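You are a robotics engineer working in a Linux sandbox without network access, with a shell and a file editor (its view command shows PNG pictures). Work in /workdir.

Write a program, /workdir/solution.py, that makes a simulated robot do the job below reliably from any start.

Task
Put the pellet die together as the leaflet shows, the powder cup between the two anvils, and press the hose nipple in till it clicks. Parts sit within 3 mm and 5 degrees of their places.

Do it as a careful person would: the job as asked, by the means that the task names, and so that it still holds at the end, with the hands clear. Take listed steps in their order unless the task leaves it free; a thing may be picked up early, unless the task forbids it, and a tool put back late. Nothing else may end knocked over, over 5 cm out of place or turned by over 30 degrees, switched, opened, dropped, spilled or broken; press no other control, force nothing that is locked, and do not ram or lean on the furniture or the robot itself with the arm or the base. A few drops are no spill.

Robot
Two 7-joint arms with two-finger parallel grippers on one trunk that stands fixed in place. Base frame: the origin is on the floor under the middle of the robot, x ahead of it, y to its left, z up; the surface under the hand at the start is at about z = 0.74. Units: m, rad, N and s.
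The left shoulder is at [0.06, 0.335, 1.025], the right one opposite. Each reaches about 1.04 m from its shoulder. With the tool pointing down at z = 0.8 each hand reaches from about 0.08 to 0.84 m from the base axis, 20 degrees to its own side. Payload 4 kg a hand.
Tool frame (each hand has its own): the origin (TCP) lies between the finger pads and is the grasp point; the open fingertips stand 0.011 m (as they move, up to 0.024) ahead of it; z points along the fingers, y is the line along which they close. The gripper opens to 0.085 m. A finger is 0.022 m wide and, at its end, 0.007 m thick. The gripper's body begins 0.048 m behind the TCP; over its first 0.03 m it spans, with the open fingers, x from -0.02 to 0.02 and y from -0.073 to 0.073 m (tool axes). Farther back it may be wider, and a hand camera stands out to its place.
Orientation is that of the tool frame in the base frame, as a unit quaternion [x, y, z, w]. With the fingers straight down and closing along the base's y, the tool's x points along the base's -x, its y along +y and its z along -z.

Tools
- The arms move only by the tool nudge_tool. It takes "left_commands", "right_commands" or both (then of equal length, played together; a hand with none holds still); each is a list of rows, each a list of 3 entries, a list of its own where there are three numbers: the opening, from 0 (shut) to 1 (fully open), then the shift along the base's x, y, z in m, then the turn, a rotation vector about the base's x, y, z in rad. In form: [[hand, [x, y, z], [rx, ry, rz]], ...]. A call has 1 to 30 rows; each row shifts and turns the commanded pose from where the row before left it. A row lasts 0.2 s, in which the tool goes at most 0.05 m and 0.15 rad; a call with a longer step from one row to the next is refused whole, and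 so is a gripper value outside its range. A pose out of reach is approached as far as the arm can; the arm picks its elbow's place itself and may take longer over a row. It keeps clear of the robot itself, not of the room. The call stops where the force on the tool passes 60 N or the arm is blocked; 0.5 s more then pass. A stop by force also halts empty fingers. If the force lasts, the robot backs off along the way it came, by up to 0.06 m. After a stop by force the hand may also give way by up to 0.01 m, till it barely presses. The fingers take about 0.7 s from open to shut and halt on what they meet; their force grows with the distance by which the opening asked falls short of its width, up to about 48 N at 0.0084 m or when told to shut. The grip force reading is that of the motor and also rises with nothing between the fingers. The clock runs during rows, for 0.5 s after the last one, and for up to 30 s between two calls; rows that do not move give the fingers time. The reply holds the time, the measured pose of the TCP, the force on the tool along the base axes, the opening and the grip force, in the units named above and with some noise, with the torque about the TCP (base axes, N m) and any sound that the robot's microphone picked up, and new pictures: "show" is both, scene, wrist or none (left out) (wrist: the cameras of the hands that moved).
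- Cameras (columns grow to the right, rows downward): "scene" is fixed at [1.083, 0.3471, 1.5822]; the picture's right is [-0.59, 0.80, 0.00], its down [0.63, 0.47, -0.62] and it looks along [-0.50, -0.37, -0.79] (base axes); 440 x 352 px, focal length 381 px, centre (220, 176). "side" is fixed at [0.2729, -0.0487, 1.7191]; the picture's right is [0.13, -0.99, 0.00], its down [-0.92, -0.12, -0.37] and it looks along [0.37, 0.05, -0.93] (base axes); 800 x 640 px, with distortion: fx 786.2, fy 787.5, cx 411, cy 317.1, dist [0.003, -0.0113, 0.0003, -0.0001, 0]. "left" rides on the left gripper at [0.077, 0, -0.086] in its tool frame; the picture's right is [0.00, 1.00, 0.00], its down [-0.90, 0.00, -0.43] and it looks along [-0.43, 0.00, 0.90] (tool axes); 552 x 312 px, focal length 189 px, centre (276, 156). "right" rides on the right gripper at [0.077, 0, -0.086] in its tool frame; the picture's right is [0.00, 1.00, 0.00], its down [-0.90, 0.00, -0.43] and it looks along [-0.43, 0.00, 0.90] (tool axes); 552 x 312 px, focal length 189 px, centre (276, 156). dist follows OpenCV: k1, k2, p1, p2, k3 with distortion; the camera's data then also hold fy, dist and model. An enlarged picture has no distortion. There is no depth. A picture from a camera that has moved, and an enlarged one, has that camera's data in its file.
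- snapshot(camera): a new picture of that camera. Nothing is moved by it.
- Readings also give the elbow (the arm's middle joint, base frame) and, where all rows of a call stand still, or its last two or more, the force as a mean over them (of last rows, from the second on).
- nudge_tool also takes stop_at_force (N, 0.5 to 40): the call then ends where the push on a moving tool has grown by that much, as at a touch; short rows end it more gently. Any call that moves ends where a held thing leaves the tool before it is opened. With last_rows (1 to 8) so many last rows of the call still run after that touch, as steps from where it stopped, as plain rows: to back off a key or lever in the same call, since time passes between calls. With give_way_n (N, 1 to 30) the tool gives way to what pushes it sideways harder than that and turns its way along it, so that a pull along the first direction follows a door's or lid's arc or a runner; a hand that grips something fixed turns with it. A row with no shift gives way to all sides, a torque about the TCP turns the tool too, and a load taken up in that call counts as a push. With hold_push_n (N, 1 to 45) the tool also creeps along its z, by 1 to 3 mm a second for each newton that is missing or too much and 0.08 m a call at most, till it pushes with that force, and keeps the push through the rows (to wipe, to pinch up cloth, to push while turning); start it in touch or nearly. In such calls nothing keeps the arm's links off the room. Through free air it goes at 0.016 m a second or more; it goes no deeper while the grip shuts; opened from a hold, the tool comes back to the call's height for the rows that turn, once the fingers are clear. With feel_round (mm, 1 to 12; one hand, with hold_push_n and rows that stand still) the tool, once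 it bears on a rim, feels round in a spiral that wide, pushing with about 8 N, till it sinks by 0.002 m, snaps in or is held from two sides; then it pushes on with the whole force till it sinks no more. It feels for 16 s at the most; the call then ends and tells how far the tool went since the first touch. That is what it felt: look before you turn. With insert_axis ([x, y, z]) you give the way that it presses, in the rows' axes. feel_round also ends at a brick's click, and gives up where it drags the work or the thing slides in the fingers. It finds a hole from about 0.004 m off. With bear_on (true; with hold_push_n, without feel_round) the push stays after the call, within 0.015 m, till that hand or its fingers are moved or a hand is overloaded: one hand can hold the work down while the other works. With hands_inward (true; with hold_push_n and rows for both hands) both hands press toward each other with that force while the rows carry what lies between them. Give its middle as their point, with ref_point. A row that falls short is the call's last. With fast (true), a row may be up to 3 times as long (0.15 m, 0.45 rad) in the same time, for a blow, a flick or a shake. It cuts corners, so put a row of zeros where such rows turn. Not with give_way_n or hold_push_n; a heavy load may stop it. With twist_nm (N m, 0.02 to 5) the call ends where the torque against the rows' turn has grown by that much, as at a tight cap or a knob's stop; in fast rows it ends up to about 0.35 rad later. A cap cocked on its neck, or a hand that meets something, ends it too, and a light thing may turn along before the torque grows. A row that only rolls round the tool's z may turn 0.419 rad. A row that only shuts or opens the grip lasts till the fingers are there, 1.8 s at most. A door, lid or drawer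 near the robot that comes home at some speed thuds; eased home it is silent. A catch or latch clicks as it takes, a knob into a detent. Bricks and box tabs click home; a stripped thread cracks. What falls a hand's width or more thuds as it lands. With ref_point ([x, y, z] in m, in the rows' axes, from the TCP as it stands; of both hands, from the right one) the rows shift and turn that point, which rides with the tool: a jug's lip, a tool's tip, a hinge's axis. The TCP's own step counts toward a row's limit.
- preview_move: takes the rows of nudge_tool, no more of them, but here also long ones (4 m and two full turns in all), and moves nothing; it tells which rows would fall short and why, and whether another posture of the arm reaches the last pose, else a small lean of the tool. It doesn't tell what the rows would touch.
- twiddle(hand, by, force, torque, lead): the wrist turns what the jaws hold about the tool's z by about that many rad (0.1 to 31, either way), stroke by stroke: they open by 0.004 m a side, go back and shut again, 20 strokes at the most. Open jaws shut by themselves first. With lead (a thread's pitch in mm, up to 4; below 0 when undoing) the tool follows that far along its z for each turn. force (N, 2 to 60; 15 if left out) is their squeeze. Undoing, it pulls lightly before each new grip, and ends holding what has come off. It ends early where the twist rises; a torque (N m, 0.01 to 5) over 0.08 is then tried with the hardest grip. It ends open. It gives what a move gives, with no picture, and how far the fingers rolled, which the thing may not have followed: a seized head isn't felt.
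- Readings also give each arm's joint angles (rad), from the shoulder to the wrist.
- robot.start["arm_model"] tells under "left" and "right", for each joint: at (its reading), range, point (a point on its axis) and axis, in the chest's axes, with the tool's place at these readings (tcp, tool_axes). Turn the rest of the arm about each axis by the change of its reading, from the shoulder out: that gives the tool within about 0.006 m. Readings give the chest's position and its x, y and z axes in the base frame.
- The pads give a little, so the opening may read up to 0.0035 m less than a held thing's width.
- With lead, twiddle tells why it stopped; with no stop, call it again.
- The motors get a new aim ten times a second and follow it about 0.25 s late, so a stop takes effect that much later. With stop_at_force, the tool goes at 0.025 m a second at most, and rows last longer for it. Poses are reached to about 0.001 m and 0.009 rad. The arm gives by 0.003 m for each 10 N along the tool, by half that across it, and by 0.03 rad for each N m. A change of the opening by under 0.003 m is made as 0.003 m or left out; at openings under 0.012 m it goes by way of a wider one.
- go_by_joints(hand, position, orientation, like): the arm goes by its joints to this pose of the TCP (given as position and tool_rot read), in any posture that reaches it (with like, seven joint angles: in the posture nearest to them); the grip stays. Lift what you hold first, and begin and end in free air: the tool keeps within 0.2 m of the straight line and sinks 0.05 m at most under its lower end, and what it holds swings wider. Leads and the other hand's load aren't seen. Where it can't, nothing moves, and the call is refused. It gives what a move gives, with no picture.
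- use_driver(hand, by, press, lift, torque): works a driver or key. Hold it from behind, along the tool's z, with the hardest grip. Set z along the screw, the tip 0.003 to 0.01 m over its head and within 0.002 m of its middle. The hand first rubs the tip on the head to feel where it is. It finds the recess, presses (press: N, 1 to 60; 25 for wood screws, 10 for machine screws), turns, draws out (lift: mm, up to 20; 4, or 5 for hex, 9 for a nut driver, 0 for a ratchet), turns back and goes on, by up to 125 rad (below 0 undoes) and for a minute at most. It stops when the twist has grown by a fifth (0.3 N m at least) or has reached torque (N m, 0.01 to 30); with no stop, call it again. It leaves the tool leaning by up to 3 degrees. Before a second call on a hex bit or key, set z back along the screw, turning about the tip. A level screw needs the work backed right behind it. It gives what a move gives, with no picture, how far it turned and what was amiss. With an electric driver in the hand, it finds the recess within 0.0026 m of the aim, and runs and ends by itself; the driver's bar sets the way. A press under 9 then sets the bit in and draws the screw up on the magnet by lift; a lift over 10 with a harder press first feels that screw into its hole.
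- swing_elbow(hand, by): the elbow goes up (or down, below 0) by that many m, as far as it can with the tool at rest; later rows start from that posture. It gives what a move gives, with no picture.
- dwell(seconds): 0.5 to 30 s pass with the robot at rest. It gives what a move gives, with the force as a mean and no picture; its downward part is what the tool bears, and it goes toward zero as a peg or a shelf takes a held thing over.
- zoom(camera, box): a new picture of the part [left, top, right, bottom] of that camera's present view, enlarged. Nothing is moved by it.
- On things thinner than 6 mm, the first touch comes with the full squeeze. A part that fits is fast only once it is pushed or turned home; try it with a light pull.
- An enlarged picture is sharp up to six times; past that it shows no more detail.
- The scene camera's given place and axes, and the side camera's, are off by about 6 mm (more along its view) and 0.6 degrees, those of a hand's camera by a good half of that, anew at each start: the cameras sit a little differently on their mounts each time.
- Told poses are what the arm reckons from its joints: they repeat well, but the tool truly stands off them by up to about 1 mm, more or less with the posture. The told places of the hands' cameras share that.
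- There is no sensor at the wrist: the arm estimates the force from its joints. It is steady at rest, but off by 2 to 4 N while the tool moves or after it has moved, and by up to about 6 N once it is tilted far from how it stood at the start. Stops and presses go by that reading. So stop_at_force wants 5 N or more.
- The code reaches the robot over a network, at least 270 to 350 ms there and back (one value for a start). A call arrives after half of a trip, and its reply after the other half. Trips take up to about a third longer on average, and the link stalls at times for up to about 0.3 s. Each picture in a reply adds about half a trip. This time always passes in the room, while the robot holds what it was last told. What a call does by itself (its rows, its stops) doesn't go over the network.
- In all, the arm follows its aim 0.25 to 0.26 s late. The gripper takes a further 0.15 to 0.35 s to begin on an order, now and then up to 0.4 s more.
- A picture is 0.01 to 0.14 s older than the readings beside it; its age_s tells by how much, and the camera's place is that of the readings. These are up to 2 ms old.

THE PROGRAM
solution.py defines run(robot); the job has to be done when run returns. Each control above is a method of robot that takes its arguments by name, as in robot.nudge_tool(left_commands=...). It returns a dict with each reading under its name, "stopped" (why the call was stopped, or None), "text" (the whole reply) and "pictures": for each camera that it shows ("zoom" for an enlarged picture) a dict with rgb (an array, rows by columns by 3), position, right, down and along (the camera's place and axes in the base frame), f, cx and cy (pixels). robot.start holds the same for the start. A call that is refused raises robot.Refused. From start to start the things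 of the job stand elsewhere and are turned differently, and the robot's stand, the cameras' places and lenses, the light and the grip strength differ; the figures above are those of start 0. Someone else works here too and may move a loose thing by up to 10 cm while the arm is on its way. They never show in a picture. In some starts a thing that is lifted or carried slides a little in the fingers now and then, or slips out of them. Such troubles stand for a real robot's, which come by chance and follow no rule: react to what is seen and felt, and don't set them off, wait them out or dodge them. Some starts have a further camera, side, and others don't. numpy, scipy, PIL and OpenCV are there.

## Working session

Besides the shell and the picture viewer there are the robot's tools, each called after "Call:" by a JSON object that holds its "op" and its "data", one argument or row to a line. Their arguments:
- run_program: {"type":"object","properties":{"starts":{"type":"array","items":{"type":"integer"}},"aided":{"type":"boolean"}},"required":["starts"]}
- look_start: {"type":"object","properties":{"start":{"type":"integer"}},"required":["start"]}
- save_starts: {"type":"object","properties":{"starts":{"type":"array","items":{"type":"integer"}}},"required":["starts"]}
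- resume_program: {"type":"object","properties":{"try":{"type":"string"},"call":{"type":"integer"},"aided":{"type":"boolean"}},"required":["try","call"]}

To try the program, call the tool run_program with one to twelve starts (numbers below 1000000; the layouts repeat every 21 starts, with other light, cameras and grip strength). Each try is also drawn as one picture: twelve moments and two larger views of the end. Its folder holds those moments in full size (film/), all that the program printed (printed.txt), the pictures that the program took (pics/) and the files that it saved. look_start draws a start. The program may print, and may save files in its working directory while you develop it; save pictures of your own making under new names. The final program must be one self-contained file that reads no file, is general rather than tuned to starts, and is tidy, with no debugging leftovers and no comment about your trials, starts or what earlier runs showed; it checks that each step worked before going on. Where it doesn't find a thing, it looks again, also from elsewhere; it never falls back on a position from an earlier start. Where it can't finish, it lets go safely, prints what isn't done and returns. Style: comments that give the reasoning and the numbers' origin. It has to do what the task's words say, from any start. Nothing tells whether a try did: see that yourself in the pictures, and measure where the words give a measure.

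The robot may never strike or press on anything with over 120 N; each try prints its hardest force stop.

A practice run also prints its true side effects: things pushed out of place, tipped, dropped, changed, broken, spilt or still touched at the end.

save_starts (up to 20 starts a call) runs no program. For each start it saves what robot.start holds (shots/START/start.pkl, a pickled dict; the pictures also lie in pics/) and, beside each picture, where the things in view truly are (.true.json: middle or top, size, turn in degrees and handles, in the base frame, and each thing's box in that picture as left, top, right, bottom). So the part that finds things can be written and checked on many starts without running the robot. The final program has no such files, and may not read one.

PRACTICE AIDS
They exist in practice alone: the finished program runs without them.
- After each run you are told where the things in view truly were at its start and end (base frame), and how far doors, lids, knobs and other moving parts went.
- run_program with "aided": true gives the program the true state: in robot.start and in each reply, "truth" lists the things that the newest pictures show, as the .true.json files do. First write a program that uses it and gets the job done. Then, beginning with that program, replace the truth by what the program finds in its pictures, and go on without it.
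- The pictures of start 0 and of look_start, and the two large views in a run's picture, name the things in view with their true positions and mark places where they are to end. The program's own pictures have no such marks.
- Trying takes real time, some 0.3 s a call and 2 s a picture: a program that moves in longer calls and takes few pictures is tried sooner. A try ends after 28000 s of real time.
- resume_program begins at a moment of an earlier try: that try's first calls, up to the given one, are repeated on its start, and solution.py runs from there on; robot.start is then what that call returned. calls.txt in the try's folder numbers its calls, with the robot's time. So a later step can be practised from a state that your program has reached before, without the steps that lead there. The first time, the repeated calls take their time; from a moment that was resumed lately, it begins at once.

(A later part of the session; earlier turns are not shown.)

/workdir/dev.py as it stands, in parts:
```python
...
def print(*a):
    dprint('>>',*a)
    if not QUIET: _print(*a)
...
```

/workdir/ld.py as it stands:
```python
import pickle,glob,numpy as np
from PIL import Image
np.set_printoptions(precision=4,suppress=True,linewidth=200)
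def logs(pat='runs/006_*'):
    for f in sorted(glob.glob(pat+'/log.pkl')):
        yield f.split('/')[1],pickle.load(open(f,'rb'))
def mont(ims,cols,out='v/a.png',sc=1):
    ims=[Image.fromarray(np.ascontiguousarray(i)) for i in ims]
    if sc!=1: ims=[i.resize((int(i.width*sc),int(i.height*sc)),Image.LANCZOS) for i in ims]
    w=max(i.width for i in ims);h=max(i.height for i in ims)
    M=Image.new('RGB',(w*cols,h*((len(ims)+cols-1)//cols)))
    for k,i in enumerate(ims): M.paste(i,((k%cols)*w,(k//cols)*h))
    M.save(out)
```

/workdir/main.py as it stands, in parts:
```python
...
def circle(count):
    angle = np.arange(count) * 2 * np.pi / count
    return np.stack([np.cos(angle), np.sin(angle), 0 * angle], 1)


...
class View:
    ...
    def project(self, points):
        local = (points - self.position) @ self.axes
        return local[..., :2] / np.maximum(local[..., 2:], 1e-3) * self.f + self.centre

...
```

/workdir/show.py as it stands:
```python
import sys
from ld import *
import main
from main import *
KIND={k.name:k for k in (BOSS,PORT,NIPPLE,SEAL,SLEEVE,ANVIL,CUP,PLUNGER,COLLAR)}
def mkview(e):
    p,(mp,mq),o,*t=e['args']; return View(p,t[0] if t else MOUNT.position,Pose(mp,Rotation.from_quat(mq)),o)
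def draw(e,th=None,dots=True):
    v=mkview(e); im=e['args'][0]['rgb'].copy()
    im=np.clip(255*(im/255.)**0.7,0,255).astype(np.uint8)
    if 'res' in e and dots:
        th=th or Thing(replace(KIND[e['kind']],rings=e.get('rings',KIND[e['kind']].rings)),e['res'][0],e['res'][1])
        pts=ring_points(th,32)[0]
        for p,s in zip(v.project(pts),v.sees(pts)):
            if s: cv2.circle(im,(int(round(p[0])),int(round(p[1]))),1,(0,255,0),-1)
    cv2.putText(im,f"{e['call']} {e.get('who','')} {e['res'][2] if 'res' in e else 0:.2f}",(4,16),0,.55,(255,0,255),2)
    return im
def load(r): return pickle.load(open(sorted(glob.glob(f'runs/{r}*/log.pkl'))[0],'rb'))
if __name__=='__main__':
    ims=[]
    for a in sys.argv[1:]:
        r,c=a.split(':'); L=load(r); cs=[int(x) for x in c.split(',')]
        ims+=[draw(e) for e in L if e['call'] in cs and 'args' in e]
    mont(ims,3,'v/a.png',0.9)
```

View /workdir/start0/pics/000_side.png

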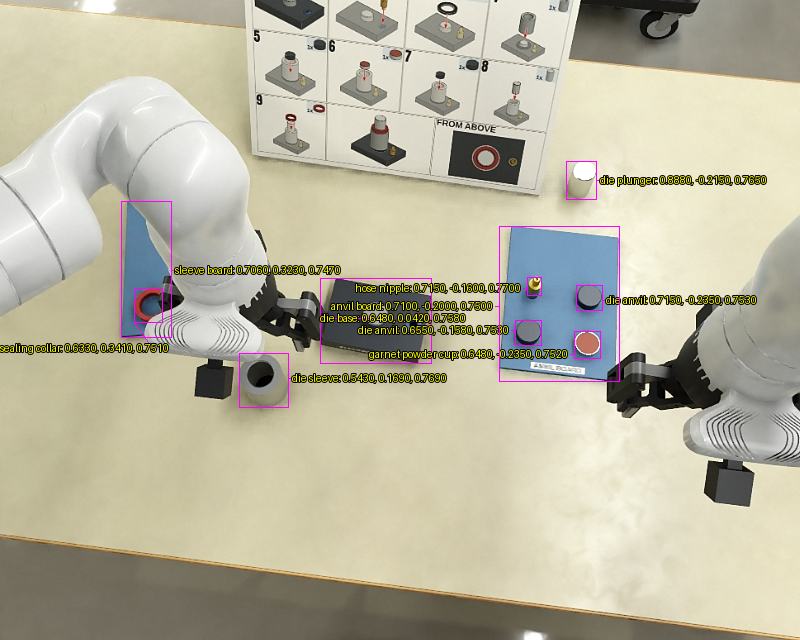

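Call:
{"op": "run_program", "data": {
  "starts": [65,66,75,76,77,78,79,80,81,82,83,84],
  "aided": true
}}

```text
start 65: the program ran to its end; ended at 343 s after 216 calls; force stops 0; side effects: none; picture: runs/023_start65/film.png
truly, at the start (base frame, m): die base middle [0.727, 0.058, 0.758], turned -81.0 degrees; base seal middle [0.709, 0.309, 0.756], turned -93.0 degrees; die sleeve middle [0.691, 0.189, 0.769], turned 179.0 degrees; sealing collar middle [0.618, 0.22, 0.745], turned -90.0 degrees; die anvil middle [0.727, -0.101, 0.753], turned 60.0 degrees; die anvil middle [0.77, -0.188, 0.753], turned -91.0 degrees; garnet powder cup middle [0.703, -0.187, 0.752], turned -91.0 degrees; die plunger middle [0.556, -0.034, 0.765], turned -121.0 degrees; hose nipple middle [0.771, -0.113, 0.77], turned -91.0 degrees; anvil board middle [0.765, -0.153, 0.75], turned -91.0 degrees; sleeve board middle [0.763, 0.338, 0.747], turned -93.0 degrees
truly, at the end (base frame, m): die base middle [0.727, 0.058, 0.758], turned -81.0 degrees; base seal middle [0.727, 0.058, 0.764], turned -128.0 degrees; die sleeve middle [0.727, 0.058, 0.796], turned 170.0 degrees; sealing collar middle [0.727, 0.059, 0.83], turned -100.0 degrees; die anvil middle [0.727, 0.059, 0.783], turned 63.0 degrees; die anvil middle [0.727, 0.058, 0.809], turned -78.0 degrees; garnet powder cup middle [0.727, 0.058, 0.796], turned -81.0 degrees; die plunger middle [0.727, 0.059, 0.841], turned -107.0 degrees; hose nipple middle [0.735, 0.009, 0.773], turned -82.0 degrees; sleeve board middle [0.762, 0.338, 0.747], turned -92.0 degrees; anvil board middle [0.765, -0.153, 0.75], turned -91.0 degrees

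start 66: the program ran to its end; ended at 356 s after 224 calls; force stops 0; side effects: none; picture: runs/023_start66/film.png
truly, at the start (base frame, m): die base middle [0.713, 0.034, 0.758], turned -67.0 degrees; base seal middle [0.652, 0.225, 0.756], turned -84.0 degrees; die sleeve middle [0.619, 0.434, 0.769], turned 176.0 degrees; sealing collar middle [0.793, 0.237, 0.751], turned -135.0 degrees; die anvil middle [0.655, -0.158, 0.753], turned -90.0 degrees; die anvil middle [0.715, -0.235, 0.753], turned -90.0 degrees; garnet powder cup middle [0.66, -0.226, 0.752], turned -54.0 degrees; die plunger middle [0.593, -0.032, 0.765], turned 129.0 degrees; hose nipple middle [0.715, -0.16, 0.77], turned -90.0 degrees; anvil board middle [0.71, -0.2, 0.75], turned -90.0 degrees; sleeve board middle [0.701, 0.262, 0.747], turned -84.0 degrees
truly, at the end (base frame, m): die base middle [0.713, 0.034, 0.758], turned -67.0 degrees; base seal middle [0.713, 0.034, 0.764], turned -109.0 degrees; die sleeve middle [0.713, 0.034, 0.796], turned 146.0 degrees; sealing collar middle [0.712, 0.033, 0.83], turned -158.0 degrees; die anvil middle [0.713, 0.034, 0.783], turned -82.0 degrees; die anvil middle [0.712, 0.034, 0.809], turned -69.0 degrees; garnet powder cup middle [0.713, 0.034, 0.796], turned -34.0 degrees; die plunger middle [0.712, 0.033, 0.841], turned 138.0 degrees; hose nipple middle [0.732, -0.012, 0.773], turned -80.0 degrees; sleeve board middle [0.701, 0.262, 0.747], turned -84.0 degrees; anvil board middle [0.71, -0.2, 0.75], turned -90.0 degrees
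Trying again: the left hand was held up on its way.
Trying again: the die sleeve has slipped out of the fingers.

start 75: the program ran to its end; ended at 324 s after 208 calls; force stops 0; side effects: none; picture: runs/023_start75/film.png
truly, at the start (base frame, m): die base middle [0.686, 0.066, 0.758], turned -98.0 degrees; base seal middle [0.661, 0.314, 0.756], turned -100.0 degrees; die sleeve middle [0.557, 0.181, 0.769], turned 107.0 degrees; sealing collar middle [0.75, 0.372, 0.751], turned 30.0 degrees; die anvil middle [0.647, -0.1, 0.753], turned -70.0 degrees; die anvil middle [0.699, -0.189, 0.753], turned -90.0 degrees; garnet powder cup middle [0.649, -0.183, 0.752], turned 83.0 degrees; die plunger middle [0.892, -0.19, 0.765], turned 107.0 degrees; hose nipple middle [0.699, -0.114, 0.77], turned -90.0 degrees; anvil board middle [0.694, -0.154, 0.75], turned -90.0 degrees
truly, at the end (base frame, m): die base middle [0.686, 0.066, 0.758], turned -98.0 degrees; base seal middle [0.687, 0.066, 0.764], turned -131.0 degrees; die sleeve middle [0.686, 0.066, 0.796], turned 101.0 degrees; sealing collar middle [0.685, 0.065, 0.83], turned 3.0 degrees; die anvil middle [0.686, 0.065, 0.783], turned -62.0 degrees; die anvil middle [0.686, 0.065, 0.809], turned -76.0 degrees; garnet powder cup middle [0.686, 0.065, 0.796], turned 106.0 degrees; die plunger middle [0.685, 0.065, 0.841], turned 129.0 degrees; hose nipple middle [0.679, 0.016, 0.773], turned -80.0 degrees; sleeve board middle [0.718, 0.335, 0.747], turned -100.0 degrees; anvil board middle [0.694, -0.154, 0.75], turned -90.0 degrees

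start 76: the program ran to its end; ended at 329 s after 221 calls; force stops 0; side effects: none; picture: runs/023_start76/film.png
truly, at the start (base frame, m): die base middle [0.663, 0.069, 0.758], turned -97.0 degrees; base seal middle [0.642, 0.319, 0.756], turned -86.0 degrees; die sleeve middle [0.784, 0.153, 0.769], turned -110.0 degrees; sealing collar middle [0.684, 0.218, 0.745], turned 48.0 degrees; die anvil middle [0.669, -0.097, 0.753], turned 14.0 degrees; die anvil middle [0.715, -0.185, 0.753], turned -90.0 degrees; garnet powder cup middle [0.648, -0.185, 0.752], turned -90.0 degrees; die plunger middle [0.61, -0.036, 0.765], turned -1.0 degrees; hose nipple middle [0.715, -0.11, 0.77], turned -90.0 degrees; sleeve board middle [0.692, 0.354, 0.747], turned -86.0 degrees; anvil board middle [0.71, -0.15, 0.75], turned -90.0 degrees
truly, at the end (base frame, m): die base middle [0.663, 0.069, 0.758], turned -97.0 degrees; base seal middle [0.663, 0.069, 0.764], turned -126.0 degrees; die sleeve middle [0.663, 0.069, 0.796], turned -125.0 degrees; sealing collar middle [0.664, 0.07, 0.83], turned 35.0 degrees; die anvil middle [0.663, 0.07, 0.783], turned 33.0 degrees; die anvil middle [0.663, 0.07, 0.809], turned -73.0 degrees; garnet powder cup middle [0.663, 0.07, 0.796], turned -75.0 degrees; die plunger middle [0.663, 0.07, 0.841], turned 5.0 degrees; hose nipple middle [0.657, 0.02, 0.773], turned -78.0 degrees; sleeve board middle [0.691, 0.352, 0.747], turned -86.0 degrees; anvil board middle [0.71, -0.15, 0.75], turned -90.0 degrees
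Trying again: the die sleeve is no longer where it was.
  lies [('sleeve', [0.775, 0.24, 0.769], 0)]

start 77: the program ran to its end; ended at 401 s after 254 calls; force stops 0; side effects: none; picture: runs/023_start77/film.png
truly, at the start (base frame, m): die base middle [0.669, -0.036, 0.758], turned -105.0 degrees; base seal middle [0.658, 0.158, 0.756], turned -90.0 degrees; die sleeve middle [0.712, 0.285, 0.772], turned 113.0 degrees; sealing collar middle [0.548, 0.186, 0.745], turned 136.0 degrees; die anvil middle [0.655, -0.258, 0.753], turned -90.0 degrees; die anvil middle [0.715, -0.335, 0.753], turned -90.0 degrees; garnet powder cup middle [0.65, -0.352, 0.752], turned 134.0 degrees; die plunger middle [0.784, -0.159, 0.765], turned -27.0 degrees; hose nipple middle [0.715, -0.26, 0.77], turned -90.0 degrees; anvil board middle [0.71, -0.3, 0.75], turned -90.0 degrees; sleeve board middle [0.71, 0.19, 0.747], turned -90.0 degrees
truly, at the end (base frame, m): die base middle [0.669, -0.036, 0.758], turned -105.0 degrees; base seal middle [0.669, -0.036, 0.764], turned -117.0 degrees; die sleeve middle [0.669, -0.036, 0.796], turned 92.0 degrees; sealing collar middle [0.669, -0.035, 0.83], turned 122.0 degrees; die anvil middle [0.669, -0.036, 0.783], turned -120.0 degrees; die anvil middle [0.668, -0.036, 0.809], turned -65.0 degrees; garnet powder cup middle [0.669, -0.036, 0.796], turned 158.0 degrees; die plunger middle [0.669, -0.036, 0.841], turned -14.0 degrees; hose nipple middle [0.656, -0.085, 0.773], turned -73.0 degrees; anvil board middle [0.71, -0.3, 0.75], turned -90.0 degrees; sleeve board middle [0.71, 0.19, 0.747], turned -90.0 degrees
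Trying again: the die anvil is no longer where it was.
  lies [('anvil', [0.645, -0.311, 0.753], 0), ('anvil', [0.715, -0.335, 0.753], 0)]
Trying again: the die anvil has slipped out of the fingers.
  lies [('anvil', [0.669, -0.036, 0.783], 0), ('anvil', [0.717, -0.334, 0.753], 0)]

start 78: the program ran to its end; ended at 370 s after 240 calls; force stops 0; side effects: none; picture: runs/023_start78/film.png
truly, at the start (base frame, m): die base middle [0.707, 0.111, 0.758], turned -128.0 degrees; base seal middle [0.67, 0.299, 0.756], turned -82.0 degrees; die sleeve middle [0.5, 0.261, 0.769], turned 112.0 degrees; sealing collar middle [0.801, 0.391, 0.751], turned 122.0 degrees; die anvil middle [0.655, -0.108, 0.753], turned -90.0 degrees; die anvil middle [0.715, -0.185, 0.753], turned -90.0 degrees; garnet powder cup middle [0.666, -0.178, 0.752], turned -108.0 degrees; die plunger middle [0.687, -0.277, 0.765], turned 172.0 degrees; hose nipple middle [0.715, -0.11, 0.77], turned -90.0 degrees; sleeve board middle [0.717, 0.337, 0.747], turned -82.0 degrees; anvil board middle [0.71, -0.15, 0.75], turned -90.0 degrees
truly, at the end (base frame, m): die base middle [0.707, 0.111, 0.758], turned -128.0 degrees; base seal middle [0.707, 0.111, 0.764], turned -118.0 degrees; die sleeve middle [0.706, 0.111, 0.796], turned 103.0 degrees; sealing collar middle [0.707, 0.112, 0.83], turned 98.0 degrees; die anvil middle [0.706, 0.111, 0.783], turned -73.0 degrees; die anvil middle [0.707, 0.111, 0.809], turned -73.0 degrees; garnet powder cup middle [0.707, 0.111, 0.796], turned -91.0 degrees; die plunger middle [0.707, 0.111, 0.841], turned -160.0 degrees; hose nipple middle [0.676, 0.071, 0.773], turned -76.0 degrees; sleeve board middle [0.717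, 0.337, 0.747], turned -82.0 degrees; anvil board middle [0.71, -0.15, 0.75], turned -90.0 degrees
  lies [('sleeve', [0.5, 0.261, 0.769], 0)]

start 79: the program ran to its end; ended at 554 s after 337 calls; force stops 0; side effects: none; picture: runs/023_start79/film.png
truly, at the start (base frame, m): die base middle [0.7, 0.084, 0.758], turned -92.0 degrees; base seal middle [0.662, 0.308, 0.756], turned -88.0 degrees; die sleeve middle [0.597, 0.207, 0.769], turned -17.0 degrees; sealing collar middle [0.577, 0.478, 0.745], turned -74.0 degrees; die anvil middle [0.651, -0.105, 0.753], turned -96.0 degrees; die anvil middle [0.703, -0.188, 0.753], turned -96.0 degrees; garnet powder cup middle [0.636, -0.181, 0.752], turned -96.0 degrees; die plunger middle [0.797, -0.024, 0.765], turned 0.0 degrees; hose nipple middle [0.711, -0.114, 0.77], turned -96.0 degrees; anvil board middle [0.702, -0.153, 0.75], turned -96.0 degrees; sleeve board middle [0.713, 0.342, 0.747], turned -88.0 degrees
truly, at the end (base frame, m): die base middle [0.7, 0.084, 0.758], turned -92.0 degrees; base seal middle [0.701, 0.084, 0.764], turned -123.0 degrees; die sleeve middle [0.7, 0.084, 0.796], turned -25.0 degrees; sealing collar middle [0.577, 0.478, 0.745], turned -74.0 degrees; die anvil middle [0.7, 0.084, 0.783], turned -75.0 degrees; die anvil middle [0.703, -0.188, 0.753], turned -96.0 degrees; garnet powder cup middle [0.626, -0.028, 0.746], turned 17.0 degrees; die plunger middle [0.797, -0.024, 0.765], turned 0.0 degrees; hose nipple middle [0.699, 0.034, 0.773], turned -81.0 degrees; sleeve board middle [0.712, 0.341, 0.747], turned -88.0 degrees; anvil board middle [0.702, -0.153, 0.75], turned -96.0 degrees
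Trying again: the powder cup has slipped out of the fingers.
  lies [('cup', [0.605, -0.113, 0.752], 0)]
Trying again: the powder cup has slipped out of the fingers.
  lies [('cup', [0.626, -0.028, 0.746], 180)]
Trying again: the powder cup is not to be seen.
  lies [('cup', [0.626, -0.028, 0.746], 180)]
Trying again: the powder cup is not to be seen.
  lies [('cup', [0.626, -0.028, 0.746], 180)]
Trying again: the powder cup is not to be seen.
  lies [('cup', [0.626, -0.028, 0.746], 180)]
Trying again: the powder cup is not to be seen.
  lies [('cup', [0.626, -0.028, 0.746], 180)]
Trying again: the powder cup is not to be seen.
"solution.py", line 810, in fit
    raise Trouble(f"the {step.kind.name} could not be fitted")
<run_path>.Trouble: the powder cup could not be fitted

start 80: the program ran to its end; ended at 377 s after 227 calls; force stops 0; side effects: none; picture: runs/023_start80/film.png
truly, at the start (base frame, m): die base middle [0.684, 0.068, 0.758], turned -92.0 degrees; base seal middle [0.653, 0.325, 0.756], turned -71.0 degrees; die sleeve middle [0.549, 0.187, 0.769], turned -159.0 degrees; sealing collar middle [0.692, 0.194, 0.745], turned -95.0 degrees; die anvil middle [0.655, -0.108, 0.753], turned -90.0 degrees; die anvil middle [0.715, -0.185, 0.753], turned -90.0 degrees; garnet powder cup middle [0.648, -0.185, 0.752], turned -90.0 degrees; die plunger middle [0.796, -0.008, 0.765], turned -123.0 degrees; hose nipple middle [0.715, -0.11, 0.77], turned -90.0 degrees; anvil board middle [0.71, -0.15, 0.75], turned -90.0 degrees
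truly, at the end (base frame, m): die base middle [0.684, 0.068, 0.758], turned -92.0 degrees; base seal middle [0.684, 0.067, 0.764], turned -98.0 degrees; die sleeve middle [0.684, 0.067, 0.796], turned -167.0 degrees; sealing collar middle [0.685, 0.068, 0.83], turned -103.0 degrees; die anvil middle [0.684, 0.068, 0.783], turned -77.0 degrees; die anvil middle [0.684, 0.068, 0.809], turned -75.0 degrees; garnet powder cup middle [0.684, 0.068, 0.796], turned -78.0 degrees; die plunger middle [0.685, 0.067, 0.841], turned -129.0 degrees; hose nipple middle [0.682, 0.018, 0.773], turned -81.0 degrees; sleeve board middle [0.691, 0.372, 0.747], turned -71.0 degrees; anvil board middle [0.71, -0.15, 0.75], turned -90.0 degrees
Trying again: the die plunger is no longer where it was.
  lies [('plunger', [0.802, 0.077, 0.765], 0)]

start 81: the program ran to its end; ended at 423 s after 257 calls; force stops 0; side effects: none; picture: runs/023_start81/film.png
truly, at the start (base frame, m): die base middle [0.683, 0.065, 0.758], turned -100.0 degrees; base seal middle [0.641, 0.3, 0.756], turned -91.0 degrees; die sleeve middle [0.681, 0.204, 0.769], turned -89.0 degrees; sealing collar middle [0.725, 0.493, 0.745], turned -60.0 degrees; die anvil middle [0.655, -0.108, 0.753], turned -90.0 degrees; die anvil middle [0.715, -0.185, 0.753], turned -90.0 degrees; garnet powder cup middle [0.636, -0.197, 0.752], turned 77.0 degrees; die plunger middle [0.856, -0.239, 0.765], turned -36.0 degrees; hose nipple middle [0.715, -0.11, 0.77], turned -90.0 degrees; anvil board middle [0.71, -0.15, 0.75], turned -90.0 degrees; sleeve board middle [0.694, 0.331, 0.747], turned -91.0 degrees
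truly, at the end (base frame, m): die base middle [0.683, 0.065, 0.758], turned -100.0 degrees; base seal middle [0.684, 0.064, 0.764], turned -127.0 degrees; die sleeve middle [0.684, 0.064, 0.796], turned -86.0 degrees; sealing collar middle [0.683, 0.064, 0.83], turned -111.0 degrees; die anvil middle [0.684, 0.064, 0.783], turned -79.0 degrees; die anvil middle [0.683, 0.064, 0.809], turned -78.0 degrees; garnet powder cup middle [0.683, 0.064, 0.796], turned 95.0 degrees; die plunger middle [0.683, 0.064, 0.841], turned -7.0 degrees; hose nipple middle [0.675, 0.015, 0.773], turned -80.0 degrees; sleeve board middle [0.691, 0.329, 0.747], turned -91.0 degrees; anvil board middle [0.71, -0.15, 0.75], turned -90.0 degrees
Trying again: the die sleeve has slipped out of the fingers.
  lies [('sleeve', [0.679, 0.21, 0.769], 0)]
Trying again: the sealing collar has slipped out of the fingers.
  lies [('collar', [0.686, 0.205, 0.745], 180)]

start 82: the program ran to its end; ended at 422 s after 261 calls; force stops 0; side effects: none; picture: runs/023_start82/film.png
truly, at the start (base frame, m): die base middle [0.686, -0.006, 0.758], turned -97.0 degrees; base seal middle [0.656, 0.221, 0.756], turned -72.0 degrees; die sleeve middle [0.554, 0.025, 0.769], turned -112.0 degrees; sealing collar middle [0.705, 0.122, 0.745], turned 89.0 degrees; die anvil middle [0.616, -0.208, 0.753], turned 53.0 degrees; die anvil middle [0.696, -0.287, 0.753], turned -81.0 degrees; garnet powder cup middle [0.631, -0.285, 0.752], turned 41.0 degrees; die plunger middle [0.78, -0.009, 0.765], turned 158.0 degrees; hose nipple middle [0.685, -0.213, 0.77], turned -81.0 degrees; anvil board middle [0.686, -0.253, 0.75], turned -81.0 degrees
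truly, at the end (base frame, m): die base middle [0.686, -0.006, 0.758], turned -97.0 degrees; base seal middle [0.686, -0.006, 0.764], turned -104.0 degrees; die sleeve middle [0.686, -0.006, 0.796], turned -108.0 degrees; sealing collar middle [0.687, -0.006, 0.83], turned -117.0 degrees; die anvil middle [0.687, -0.006, 0.809], turned 62.0 degrees; die anvil middle [0.686, -0.006, 0.783], turned -67.0 degrees; garnet powder cup middle [0.687, -0.006, 0.796], turned 62.0 degrees; die plunger middle [0.687, -0.006, 0.841], turned 161.0 degrees; hose nipple middle [0.68, -0.056, 0.773], turned -67.0 degrees; sleeve board middle [0.694, 0.266, 0.747], turned -72.0 degrees; anvil board middle [0.686, -0.253, 0.75], turned -81.0 degrees
Trying again: the sealing collar has slipped out of the fingers.
  lies [('collar', [0.706, 0.135, 0.745], 180)]

start 83: the program ran to its end; ended at 325 s after 197 calls; force stops 0; side effects: none; picture: runs/023_start83/film.png
truly, at the start (base frame, m): die base middle [0.687, 0.108, 0.758], turned -86.0 degrees; base seal middle [0.653, 0.327, 0.756], turned -89.0 degrees; die sleeve middle [0.629, 0.43, 0.775], turned -65.0 degrees; sealing collar middle [0.623, 0.224, 0.745], turned 81.0 degrees; die anvil middle [0.661, -0.115, 0.753], turned -85.0 degrees; die anvil middle [0.727, -0.187, 0.753], turned -85.0 degrees; garnet powder cup middle [0.66, -0.192, 0.752], turned -85.0 degrees; die plunger middle [0.581, 0.082, 0.765], turned -127.0 degrees; hose nipple middle [0.721, -0.112, 0.77], turned -85.0 degrees; sleeve board middle [0.704, 0.36, 0.747], turned -89.0 degrees; anvil board middle [0.719, -0.152, 0.75], turned -85.0 degrees
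truly, at the end (base frame, m): die base middle [0.687, 0.108, 0.758], turned -86.0 degrees; base seal middle [0.687, 0.108, 0.765], turned -123.0 degrees; die sleeve middle [0.687, 0.108, 0.796], turned -95.0 degrees; sealing collar middle [0.686, 0.107, 0.83], turned 73.0 degrees; die anvil middle [0.687, 0.108, 0.783], turned -73.0 degrees; die anvil middle [0.687, 0.108, 0.809], turned -61.0 degrees; garnet powder cup middle [0.687, 0.108, 0.796], turned -64.0 degrees; die plunger middle [0.686, 0.108, 0.841], turned -120.0 degrees; hose nipple middle [0.69, 0.058, 0.773], turned -72.0 degrees; sleeve board middle [0.704, 0.359, 0.747], turned -89.0 degrees; anvil board middle [0.719, -0.152, 0.75], turned -85.0 degrees

start 84: the program ran to its end; ended at 376 s after 249 calls; force stops 0; side effects: none; picture: runs/023_start84/film.png
truly, at the start (base frame, m): die base middle [0.648, 0.042, 0.758], turned -94.0 degrees; base seal middle [0.662, 0.28, 0.756], turned -77.0 degrees; die sleeve middle [0.543, 0.169, 0.769], turned 107.0 degrees; sealing collar middle [0.633, 0.341, 0.751], turned -68.0 degrees; die anvil middle [0.655, -0.158, 0.753], turned -90.0 degrees; die anvil middle [0.715, -0.235, 0.753], turned -90.0 degrees; garnet powder cup middle [0.648, -0.235, 0.752], turned -90.0 degrees; die plunger middle [0.888, -0.215, 0.765], turned 54.0 degrees; hose nipple middle [0.715, -0.16, 0.77], turned -90.0 degrees; sleeve board middle [0.706, 0.323, 0.747], turned -77.0 degrees; anvil board middle [0.71, -0.2, 0.75], turned -90.0 degrees
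truly, at the end (base frame, m): die base middle [0.648, 0.042, 0.758], turned -94.0 degrees; base seal middle [0.649, 0.042, 0.764], turned -110.0 degrees; die sleeve middle [0.648, 0.042, 0.796], turned 99.0 degrees; sealing collar middle [0.648, 0.043, 0.83], turned -102.0 degrees; die anvil middle [0.648, 0.043, 0.809], turned -99.0 degrees; die anvil middle [0.648, 0.043, 0.783], turned -66.0 degrees; garnet powder cup middle [0.648, 0.042, 0.796], turned -68.0 degrees; die plunger middle [0.648, 0.042, 0.841], turned 83.0 degrees; hose nipple middle [0.644, -0.008, 0.773], turned -76.0 degrees; sleeve board middle [0.705, 0.322, 0.747], turned -78.0 degrees; anvil board middle [0.71, -0.2, 0.75], turned -90.0 degrees
Trying again: the die anvil has slipped out of the fingers.
  lies [('anvil', [0.603, -0.116, 0.751], 15), ('anvil', [0.648, 0.043, 0.783], 0)]
```

```bash
cd /workdir && ./lg 023_start81 | grep -E "MEAS aim_at collar|>>"; ./lg 023_start82 | grep -E "MEAS aim_at collar|>>"; ./lg 021_start64 | grep -E "MEAS aim_at seal|>>";  ./lg 023_start79 | grep -E "MEAS .* cup|>>" | head -24; ./lg 023_start66 | grep -B8 -A22 ">> .*held up"
```

```text
>> Trying again: the die sleeve has slipped out of the fingers.
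>>   lies [('sleeve' [0.679 0.21 0.769] 0)]
#217 MEAS aim_at collar ok sup 0.97 top [0.7248 0.4925 0.7496] d [ 0.2 -0.1  1.4] lean 1.4 err [-0.2 -0.4 -0.3] tt 0
#219 MEAS aim_at collar ok sup 0.93 top [0.7245 0.493  0.7493] d [-0.3  0.5 -0.3] lean 0.3 err [-0.5 -0.  -0.7] tt 0
>> Trying again: the sealing collar has slipped out of the fingers.
>>   lies [('collar' [0.686 0.205 0.745] 180)]
#237 MEAS aim_at collar ok sup 0.96 top [0.6858 0.2048 0.749 ] d [-0.2  0.6  0.2] lean 2.5 err [-0.1  0.  -1. ] tt 180
#239 MEAS aim_at collar ok sup 0.95 top [0.686  0.205  0.7494] d [0.2 0.2 0.4] lean 0.3 err [-0.   0.  -0.6] tt 180
#197 MEAS aim_at collar ok sup 0.92 top [0.7057 0.1225 0.7487] d [-0.9  0.4  0.3] lean 1.6 err [ 0.7  0.6 -1.3] tt 0
#199 MEAS aim_at collar ok sup 0.92 top [0.7057 0.1226 0.749 ] d [0.1 0.1 0.3] lean 0.2 err [ 0.7  0.6 -1. ] tt 0
>> Trying again: the sealing collar has slipped out of the fingers.
>>   lies [('collar' [0.706 0.135 0.745] 180)]
#241 MEAS aim_at collar ok sup 0.89 top [0.7071 0.1347 0.7486] d [-0.5  0.5  0.5] lean 1.3 err [ 1.2 -0.2 -1.4] tt 180
#243 MEAS aim_at collar ok sup 0.89 top [0.7072 0.135  0.749 ] d [0.  0.3 0.3] lean 0.1 err [ 1.1  0.  -1. ] tt 180
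>> Trying again: the right hand was held up on its way.
>> Trying again: the hose nipple has left the fingers.
#89 MEAS aim_at seal ok sup 0.82 top [0.7003 0.1718 0.758 ] d [-1.   0.5  0.3] lean 0.9 err [ 0.3  0.7 -0.5] tt 0
#91 MEAS aim_at seal ok sup 0.86 top [0.7001 0.1722 0.7581] d [-0.2  0.5  0. ] lean 0.6 err [ 0.1  1.2 -0.4] tt 0
>> Trying again: the left hand was held up on its way.
>> Trying again: the base seal has left the fingers.
#117 MEAS aim_at seal ok sup 0.96 top [0.7023 0.1326 0.7526] d [-1.   1.1  0.5] lean 19.1 err [ 0.1  1.4 -0.8] tt 161
#119 MEAS aim_at seal ok sup 0.91 top [0.7018 0.1329 0.7525] d [-0.5  0.2 -0.1] lean 19.1 err [-0.4  1.7 -0.8] tt 161
>> Trying again: the left hand was held up on its way.
>> Trying again: the sealing collar has left the fingers.
#21 MEAS search cup ok sup 1.00 top [ 0.6354 -0.1816  0.7594] d [-0.7  0.3  1.4] lean 0.2 err [-0.6 -0.5  1.4] tt 0
#128 MEAS aim_at cup ok sup 1.00 top [ 0.6364 -0.1818  0.7589] d [ 1.  -0.2 -0.5] lean 1.0 err [ 0.3 -0.8  0.9] tt 0
#130 MEAS aim_at cup ok sup 1.00 top [ 0.6366 -0.1818  0.7585] d [ 0.2 -0.1 -0.4] lean 0.3 err [ 0.5 -0.8  0.5] tt 0
#134 MEAS check_hold cup ok sup 1.00 top [ 0.6367 -0.1828  0.7804] d [-0.2 -0.5 -0.4] lean 0.2 err [ 0.6 -0.8  0.4] tt 0
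>> Trying again: the powder cup has slipped out of the fingers.
#137 MEAS inspect cup ok sup 0.97 top [0.7006 0.0832 0.7882] d [  0.5  -1.8 -13.2] lean 2.5 err [ 95.8 196.1  30.3] tt 0
#152 MEAS search cup ok sup 1.00 top [ 0.6046 -0.1133  0.7595] d [-0.7 -0.7  1.5] lean 0.2 err [-0.5 -0.2  1.5] tt 0
>>   lies [('cup' [0.605 -0.113 0.752] 0)]
#156 MEAS aim_at cup ok sup 1.00 top [ 0.6056 -0.1118  0.7582] d [ 1.   1.4 -1.4] lean 0.3 err [0.5 1.2 0.2] tt 0
#158 MEAS aim_at cup ok sup 0.91 top [ 0.6055 -0.1122  0.7581] d [-0.  -0.4 -0.1] lean 0.2 err [0.5 0.8 0.1] tt 0
#162 MEAS check_hold cup ok sup 0.96 top [ 0.6062 -0.112   0.7793] d [ 0.4 -0.9  0.6] lean 0.5 err [0.3 0.1 0.3] tt 0
>> Trying again: the powder cup has slipped out of the fingers.
#165 MEAS inspect cup ok sup 0.65 top [0.6999 0.0848 0.7946] d [-0.1 -0.3 -6.9] lean 13.5 err [ 73.7 114.2  42.7] tt 180
>>   lies [('cup' [0.626 -0.028 0.746] 180)]
>> Trying again: the powder cup is not to be seen.
#199 MEAS inspect cup ok sup 0.97 top [0.7005 0.0837 0.7885] d [  0.4  -1.4 -13. ] lean 1.5 err [ 74.6 111.8  36.5] tt 180
>>   lies [('cup' [0.626 -0.028 0.746] 180)]
>> Trying again: the powder cup is not to be seen.
#233 MEAS inspect cup ok sup 0.99 top [0.7006 0.0838 0.7886] d [  0.5  -1.3 -12.8] lean 2.9 err [ 74.8 111.6  36.7] tt 180
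>>   lies [('cup' [0.626 -0.028 0.746] 180)]
>> Trying again: the powder cup is not to be seen.
#268 MEAS inspect cup ok sup 0.98 top [0.7006 0.0835 0.7886] d [  0.5  -1.6 -12.9] lean 2.3 err [ 74.7 111.3  36.6] tt 180
>>   lies [('cup' [0.626 -0.028 0.746] 180)]
>> Trying again: the powder cup is not to be seen.
#94 t153.7 l n1 ask40.0  [0.6178 0.4317 0.7959] F [-1.0 1.4 0.7] o 0.0511 g 51.5 
#95 t155.3 l n3 ask40.0  [0.6186 0.432 0.8192] F [-0.4 0.0 1.5] o 0.0507 g 14.9 
#96 MEAS check_hold sleeve NO sup 0.25 top [0.6215 0.4284 0.8155] d [ 3.2 -2.9 -6. ] lean 13.9 err [ 8.9 -9.  18.3] tt 0
#97 t160.5 l n16 ask40.0  [0.666 0.0535 0.8731] F [-2.1 1.1 -4.0] o 0.0507 g 51.7 
#98 MEAS check_hold sleeve NO sup 0.27 top [0.6702 0.0519 0.8725] d [ 3.9 -1.  -2.9] lean 18.0 err [12.3  1.9 21.9] tt 0
#99 MEAS insert base ok sup 1.00 top [0.7121 0.0331 0.7762] d [-0.1 -0.   0.3] lean 0.1 err [-0.9 -0.9  0.2] tt 0
#100 t164.2 l n5 ask40.0  [0.7131 0.0337 0.8464] F [-2.6 5.5 8.8] o 0.0507 g 51.5 
#101 t165.2 l n1 ask40.0  [0.713 0.0336 0.8464] F [-4.0 8.1 20.1] o 0.0507 g 52.2 
>> Trying again: the left hand was held up on its way.
#102 t166.7 l n4 ask40.0  [0.6634 0.0507 0.8547] F [-0.7 0.3 1.1] o 0.0396 g 0.0 stopped in row 4 (left hand): the held thing left the tool; the commanded pose is now the measured one
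>> Trying again: the die sleeve has slipped out of the fingers.
#103 t168.4 l n2 ask50.0  [0.6679 0.0534 0.8728] F [0.1 0.6 0.1] o 0.0496 g 0.0 
#104 MEAS inspect sleeve NO sup 0.22 top [0.712  0.0324 0.8305] d [-0.1 -0.7  5.3] lean 2.7 err [5.4 1.1 1.5] tt 11
PEEK 104 [('sleeve' [0.707 0.03 0.8] 11)]
#105 t170.6 l n2 ask50.0  [0.6679 0.0535 0.8823] F [-0.5 0.1 -0.5] o 0.0496 g 0.1 
#106 MEAS inspect sleeve ok sup 0.98 top [0.7016 0.0257 0.8287] d [-10.5  -7.4   0.5] lean 11.2 err [-0.7 -1.1  0.3] tt 11
#107 t175.1 l n14 ask50.0  [0.5596 0.4006 0.98] F [-0.2 0.1 0.9] o 0.0496 g 0.0 
PLAN die sleeve right [29. 16.]
#108 t179.7 r n18 ask64.0  [0.6586 0.0012 0.8659] F [1.6 -0.6 0.2] o 0.064 g 0.1 
#109 MEAS aim_at sleeve ok sup 0.88 top [0.702  0.0268 0.8284] d [ 0.4  1.1 -0.3] lean 12.1 err [0.1 0.3 0.1] tt 11
#110 t181.9 r n3 ask64.0  [0.6967 0.0235 0.8585] F [0.4 -0.5 1.5] o 0.064 g 0.0 
#111 MEAS aim_at sleeve ok sup 0.93 top [0.7021 0.0268 0.828 ] d [ 0.1 -0.1 -0.4] lean 11.5 err [-0.1 -0.  -0.4] tt 11
#112 t185.7 r n12 ask64.0 {'saf': 8} [0.7036 0.0266 0.827] F [-0.1 -1.2 1.0] o 0.064 g 0.0 
#113 t187.3 r n1 ask40.0  [0.7033 0.0269 0.8267] F [0.0 -0.2 1.3] o 0.0522 g 51.7 
#114 t188.8 r n3 ask40.0  [0.7025 0.0261 0.8481] F [-1.0 -1.0 -5.7] o 0.0522 g 52.0 
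#115 MEAS check_hold sleeve ok sup 0.89 top [0.7017 0.0259 0.8495] d [ 0.7 -0.4  0.2] lean 12.2 err [-0.3 -0.5  0.1] tt 11
#116 t191.3 r n5 ask40.0  [0.6684 0.008 0.8752] F [1.0 -1.7 -4.3] o 0.0522 g 51.8 
#117 MEAS check_hold sleeve ok sup 0.88 top [0.6677 0.0075 0.8765] d [-0.  -0.  -0.3] lean 0.6 err [-0.1 -0.3 -0.5] tt 0
#118 MEAS insert base ok sup 0.94 top [0.7121 0.0338 0.7764] d [-0.   0.7  0.2] lean 0.0 err [-0.9 -0.2  0.4] tt 0
#119 t194.3 r n4 ask40.0  [0.7125 0.0344 0.837] F [0.4 0.0 -4.3] o 0.0522 g 51.8 
#120 MEAS check_hold sleeve ok sup 0.92 top [0.7118 0.0338 0.8381] d [-0.1 -0.  -0.2] lean 0.4 err [-0.3 -0.3 -0.9] tt 1
```

```bash
cd /workdir && python show.py 023_start81:219,239 021_start64:89,117 023_start66:96,98
```

```text
(no output)
```

View /workdir/v/a.png

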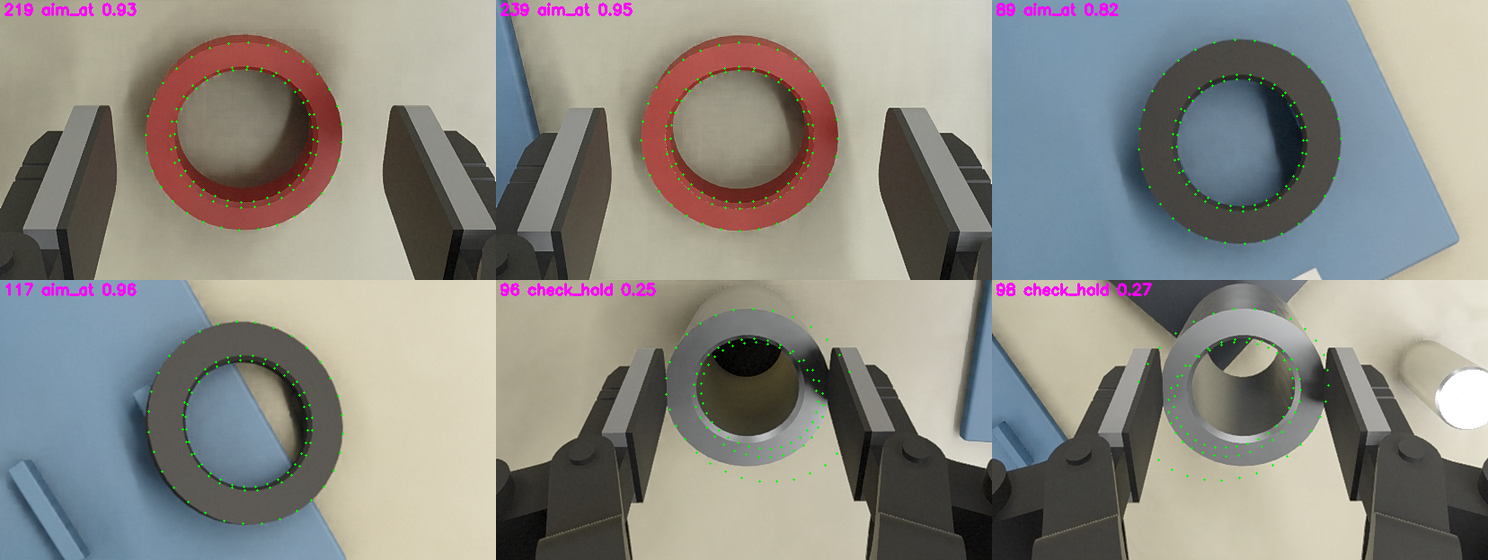

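```bash
cd /workdir && python - <<'E'
from show import *
ims=[]
for r,name in (('023_start79','garnet'),('021_start4','garnet')):
    L=load(r); W=[e for e in L if e['tag']=='wide'][-10:]
    n=0
    for e in W:
        t=[t for t in e['truth'] or [] if name in t['name']]
        if not t: continue
        v=mkview(e); p=v.project(np.array(t[0]['centre']))
        if 40<p[0]<510 and 30<p[1]<280 and n<3:
            n+=1
            im=draw(e); cv2.circle(im,tuple(int(x) for x in p),28,(255,0,255),1); ims.append(im)
mont(ims,3,'v/a.png',1)
E
```

```text
(no output)
```

View /workdir/v/a.png

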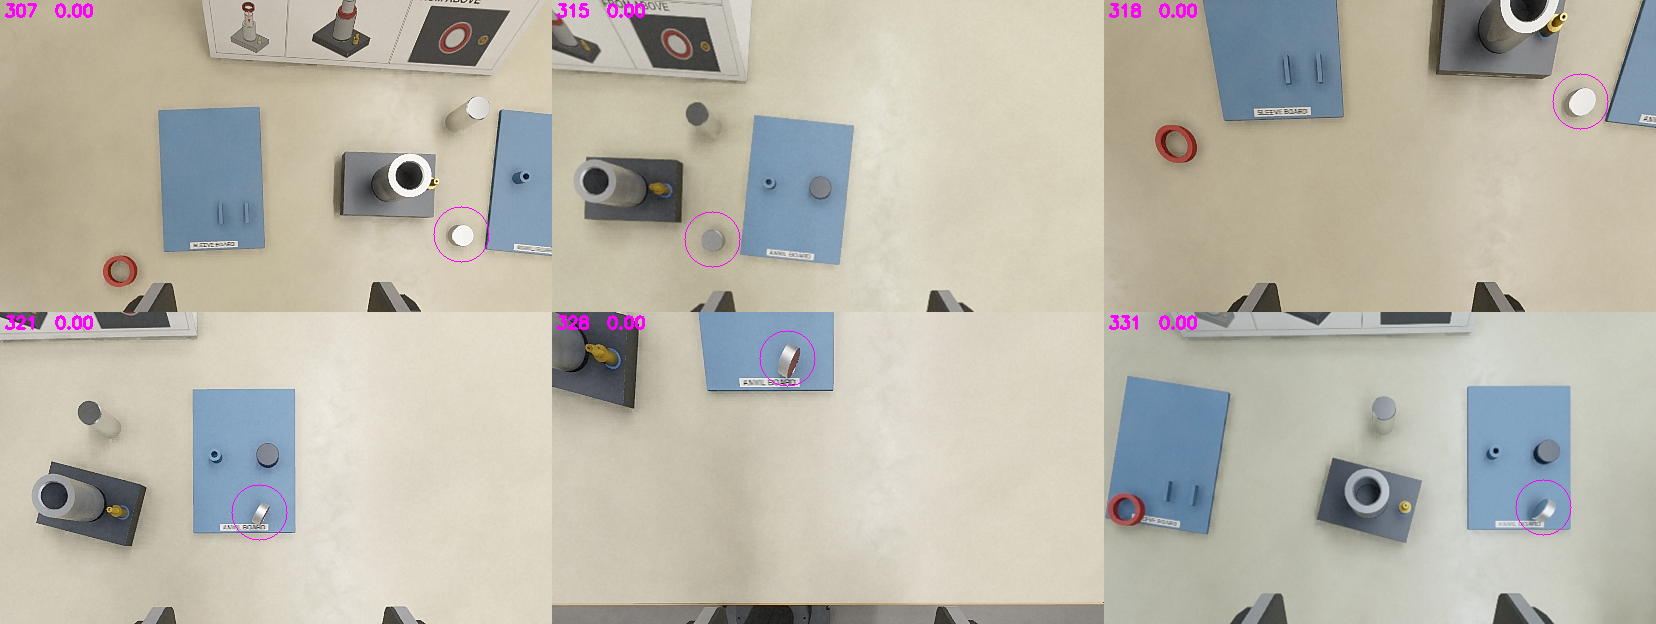

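```bash
cd /workdir && ./lg 023_start79 | grep -E "MEAS search anvil" | tail -22 | head -12; python - <<'E'
from show import *
L=load('023_start79')
ims=[draw(e,dots=False) for e in L if e['tag']=='meas' and e['kind']=='die anvil' and e['who']=='search' and e['call']>165 and e['res'][2]>.5][:4]
print(len(ims))
L=load('021_start64')
ims+=[draw(e,dots=False) for e in L if e['tag']=='meas' and e['kind']=='hose nipple' and e['who'] in('search','check_hold')][:3]
mont(ims,3,'v/a.png',1)
E
```

```text
#15 MEAS search anvil NO sup 0.52 top [ 0.9194 -0.0152  0.7445] d [ 11.   -5.7 -15.5] lean 16.4 err [216.7 170.9 -15.2] tt 0
#16 MEAS search anvil NO sup 0.31 top [ 0.7894 -0.013   0.7465] d [  9.  -13.5 -13.5] lean 15.3 err [138.   93.8 -13.2] tt 0
#17 MEAS search anvil NO sup 0.42 top [0.9311 0.1457 0.7448] d [  8.7  -6.9 -15.2] lean 15.0 err [280.6 248.9 -15. ] tt 0
#23 MEAS search anvil ok sup 0.90 top [ 0.6505 -0.1055  0.7585] d [ 0.8  1.4 -1.5] lean 0.6 err [-0.5 -0.4 -1.5] tt 0
#24 MEAS search anvil ok sup 0.96 top [ 0.7019 -0.1886  0.7598] d [-0.9  0.3 -0.2] lean 0.4 err [-1.1 -0.6 -0.2] tt 0
#145 MEAS search anvil NO sup 0.54 top [ 0.9187 -0.0145  0.7453] d [ 10.   -5.6 -14.7] lean 17.0 err [ 218.9 -100.6  -44.4] tt 0
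#146 MEAS search anvil NO sup 0.31 top [ 0.7914 -0.0138  0.7461] d [  9.6 -13.9 -13.9] lean 15.1 err [ 89.8 -96.9 -43.6] tt 0
#147 MEAS search anvil NO sup 0.43 top [0.932  0.1461 0.7424] d [ 10.2  -7.  -17.6] lean 19.0 err [233.1  60.2 -47.2] tt 0
#148 MEAS search anvil NO sup 0.12 top [0.6985 0.1051 0.7463] d [  6.8  -9.  -13.7] lean 7.6 err [ -0.6  21.  -43.7] tt 0
#153 MEAS search anvil ok sup 0.96 top [ 0.7018 -0.1886  0.76  ] d [-1.2 -0.  -0. ] lean 0.4 err [-1.2 -0.5 -0. ] tt 0
#172 MEAS search anvil ok sup 0.84 top [ 0.6261 -0.0255  0.7533] d [-0.5 -3.  -6.7] lean 1.1 err [ -73.9 -109.3  -36.7] tt 0
#206 MEAS search anvil ok sup 0.88 top [ 0.6261 -0.0254  0.7534] d [ 0.5 -3.8 -6.6] lean 1.2 err [ -73.9 -109.2  -36.6] tt 0
4
```

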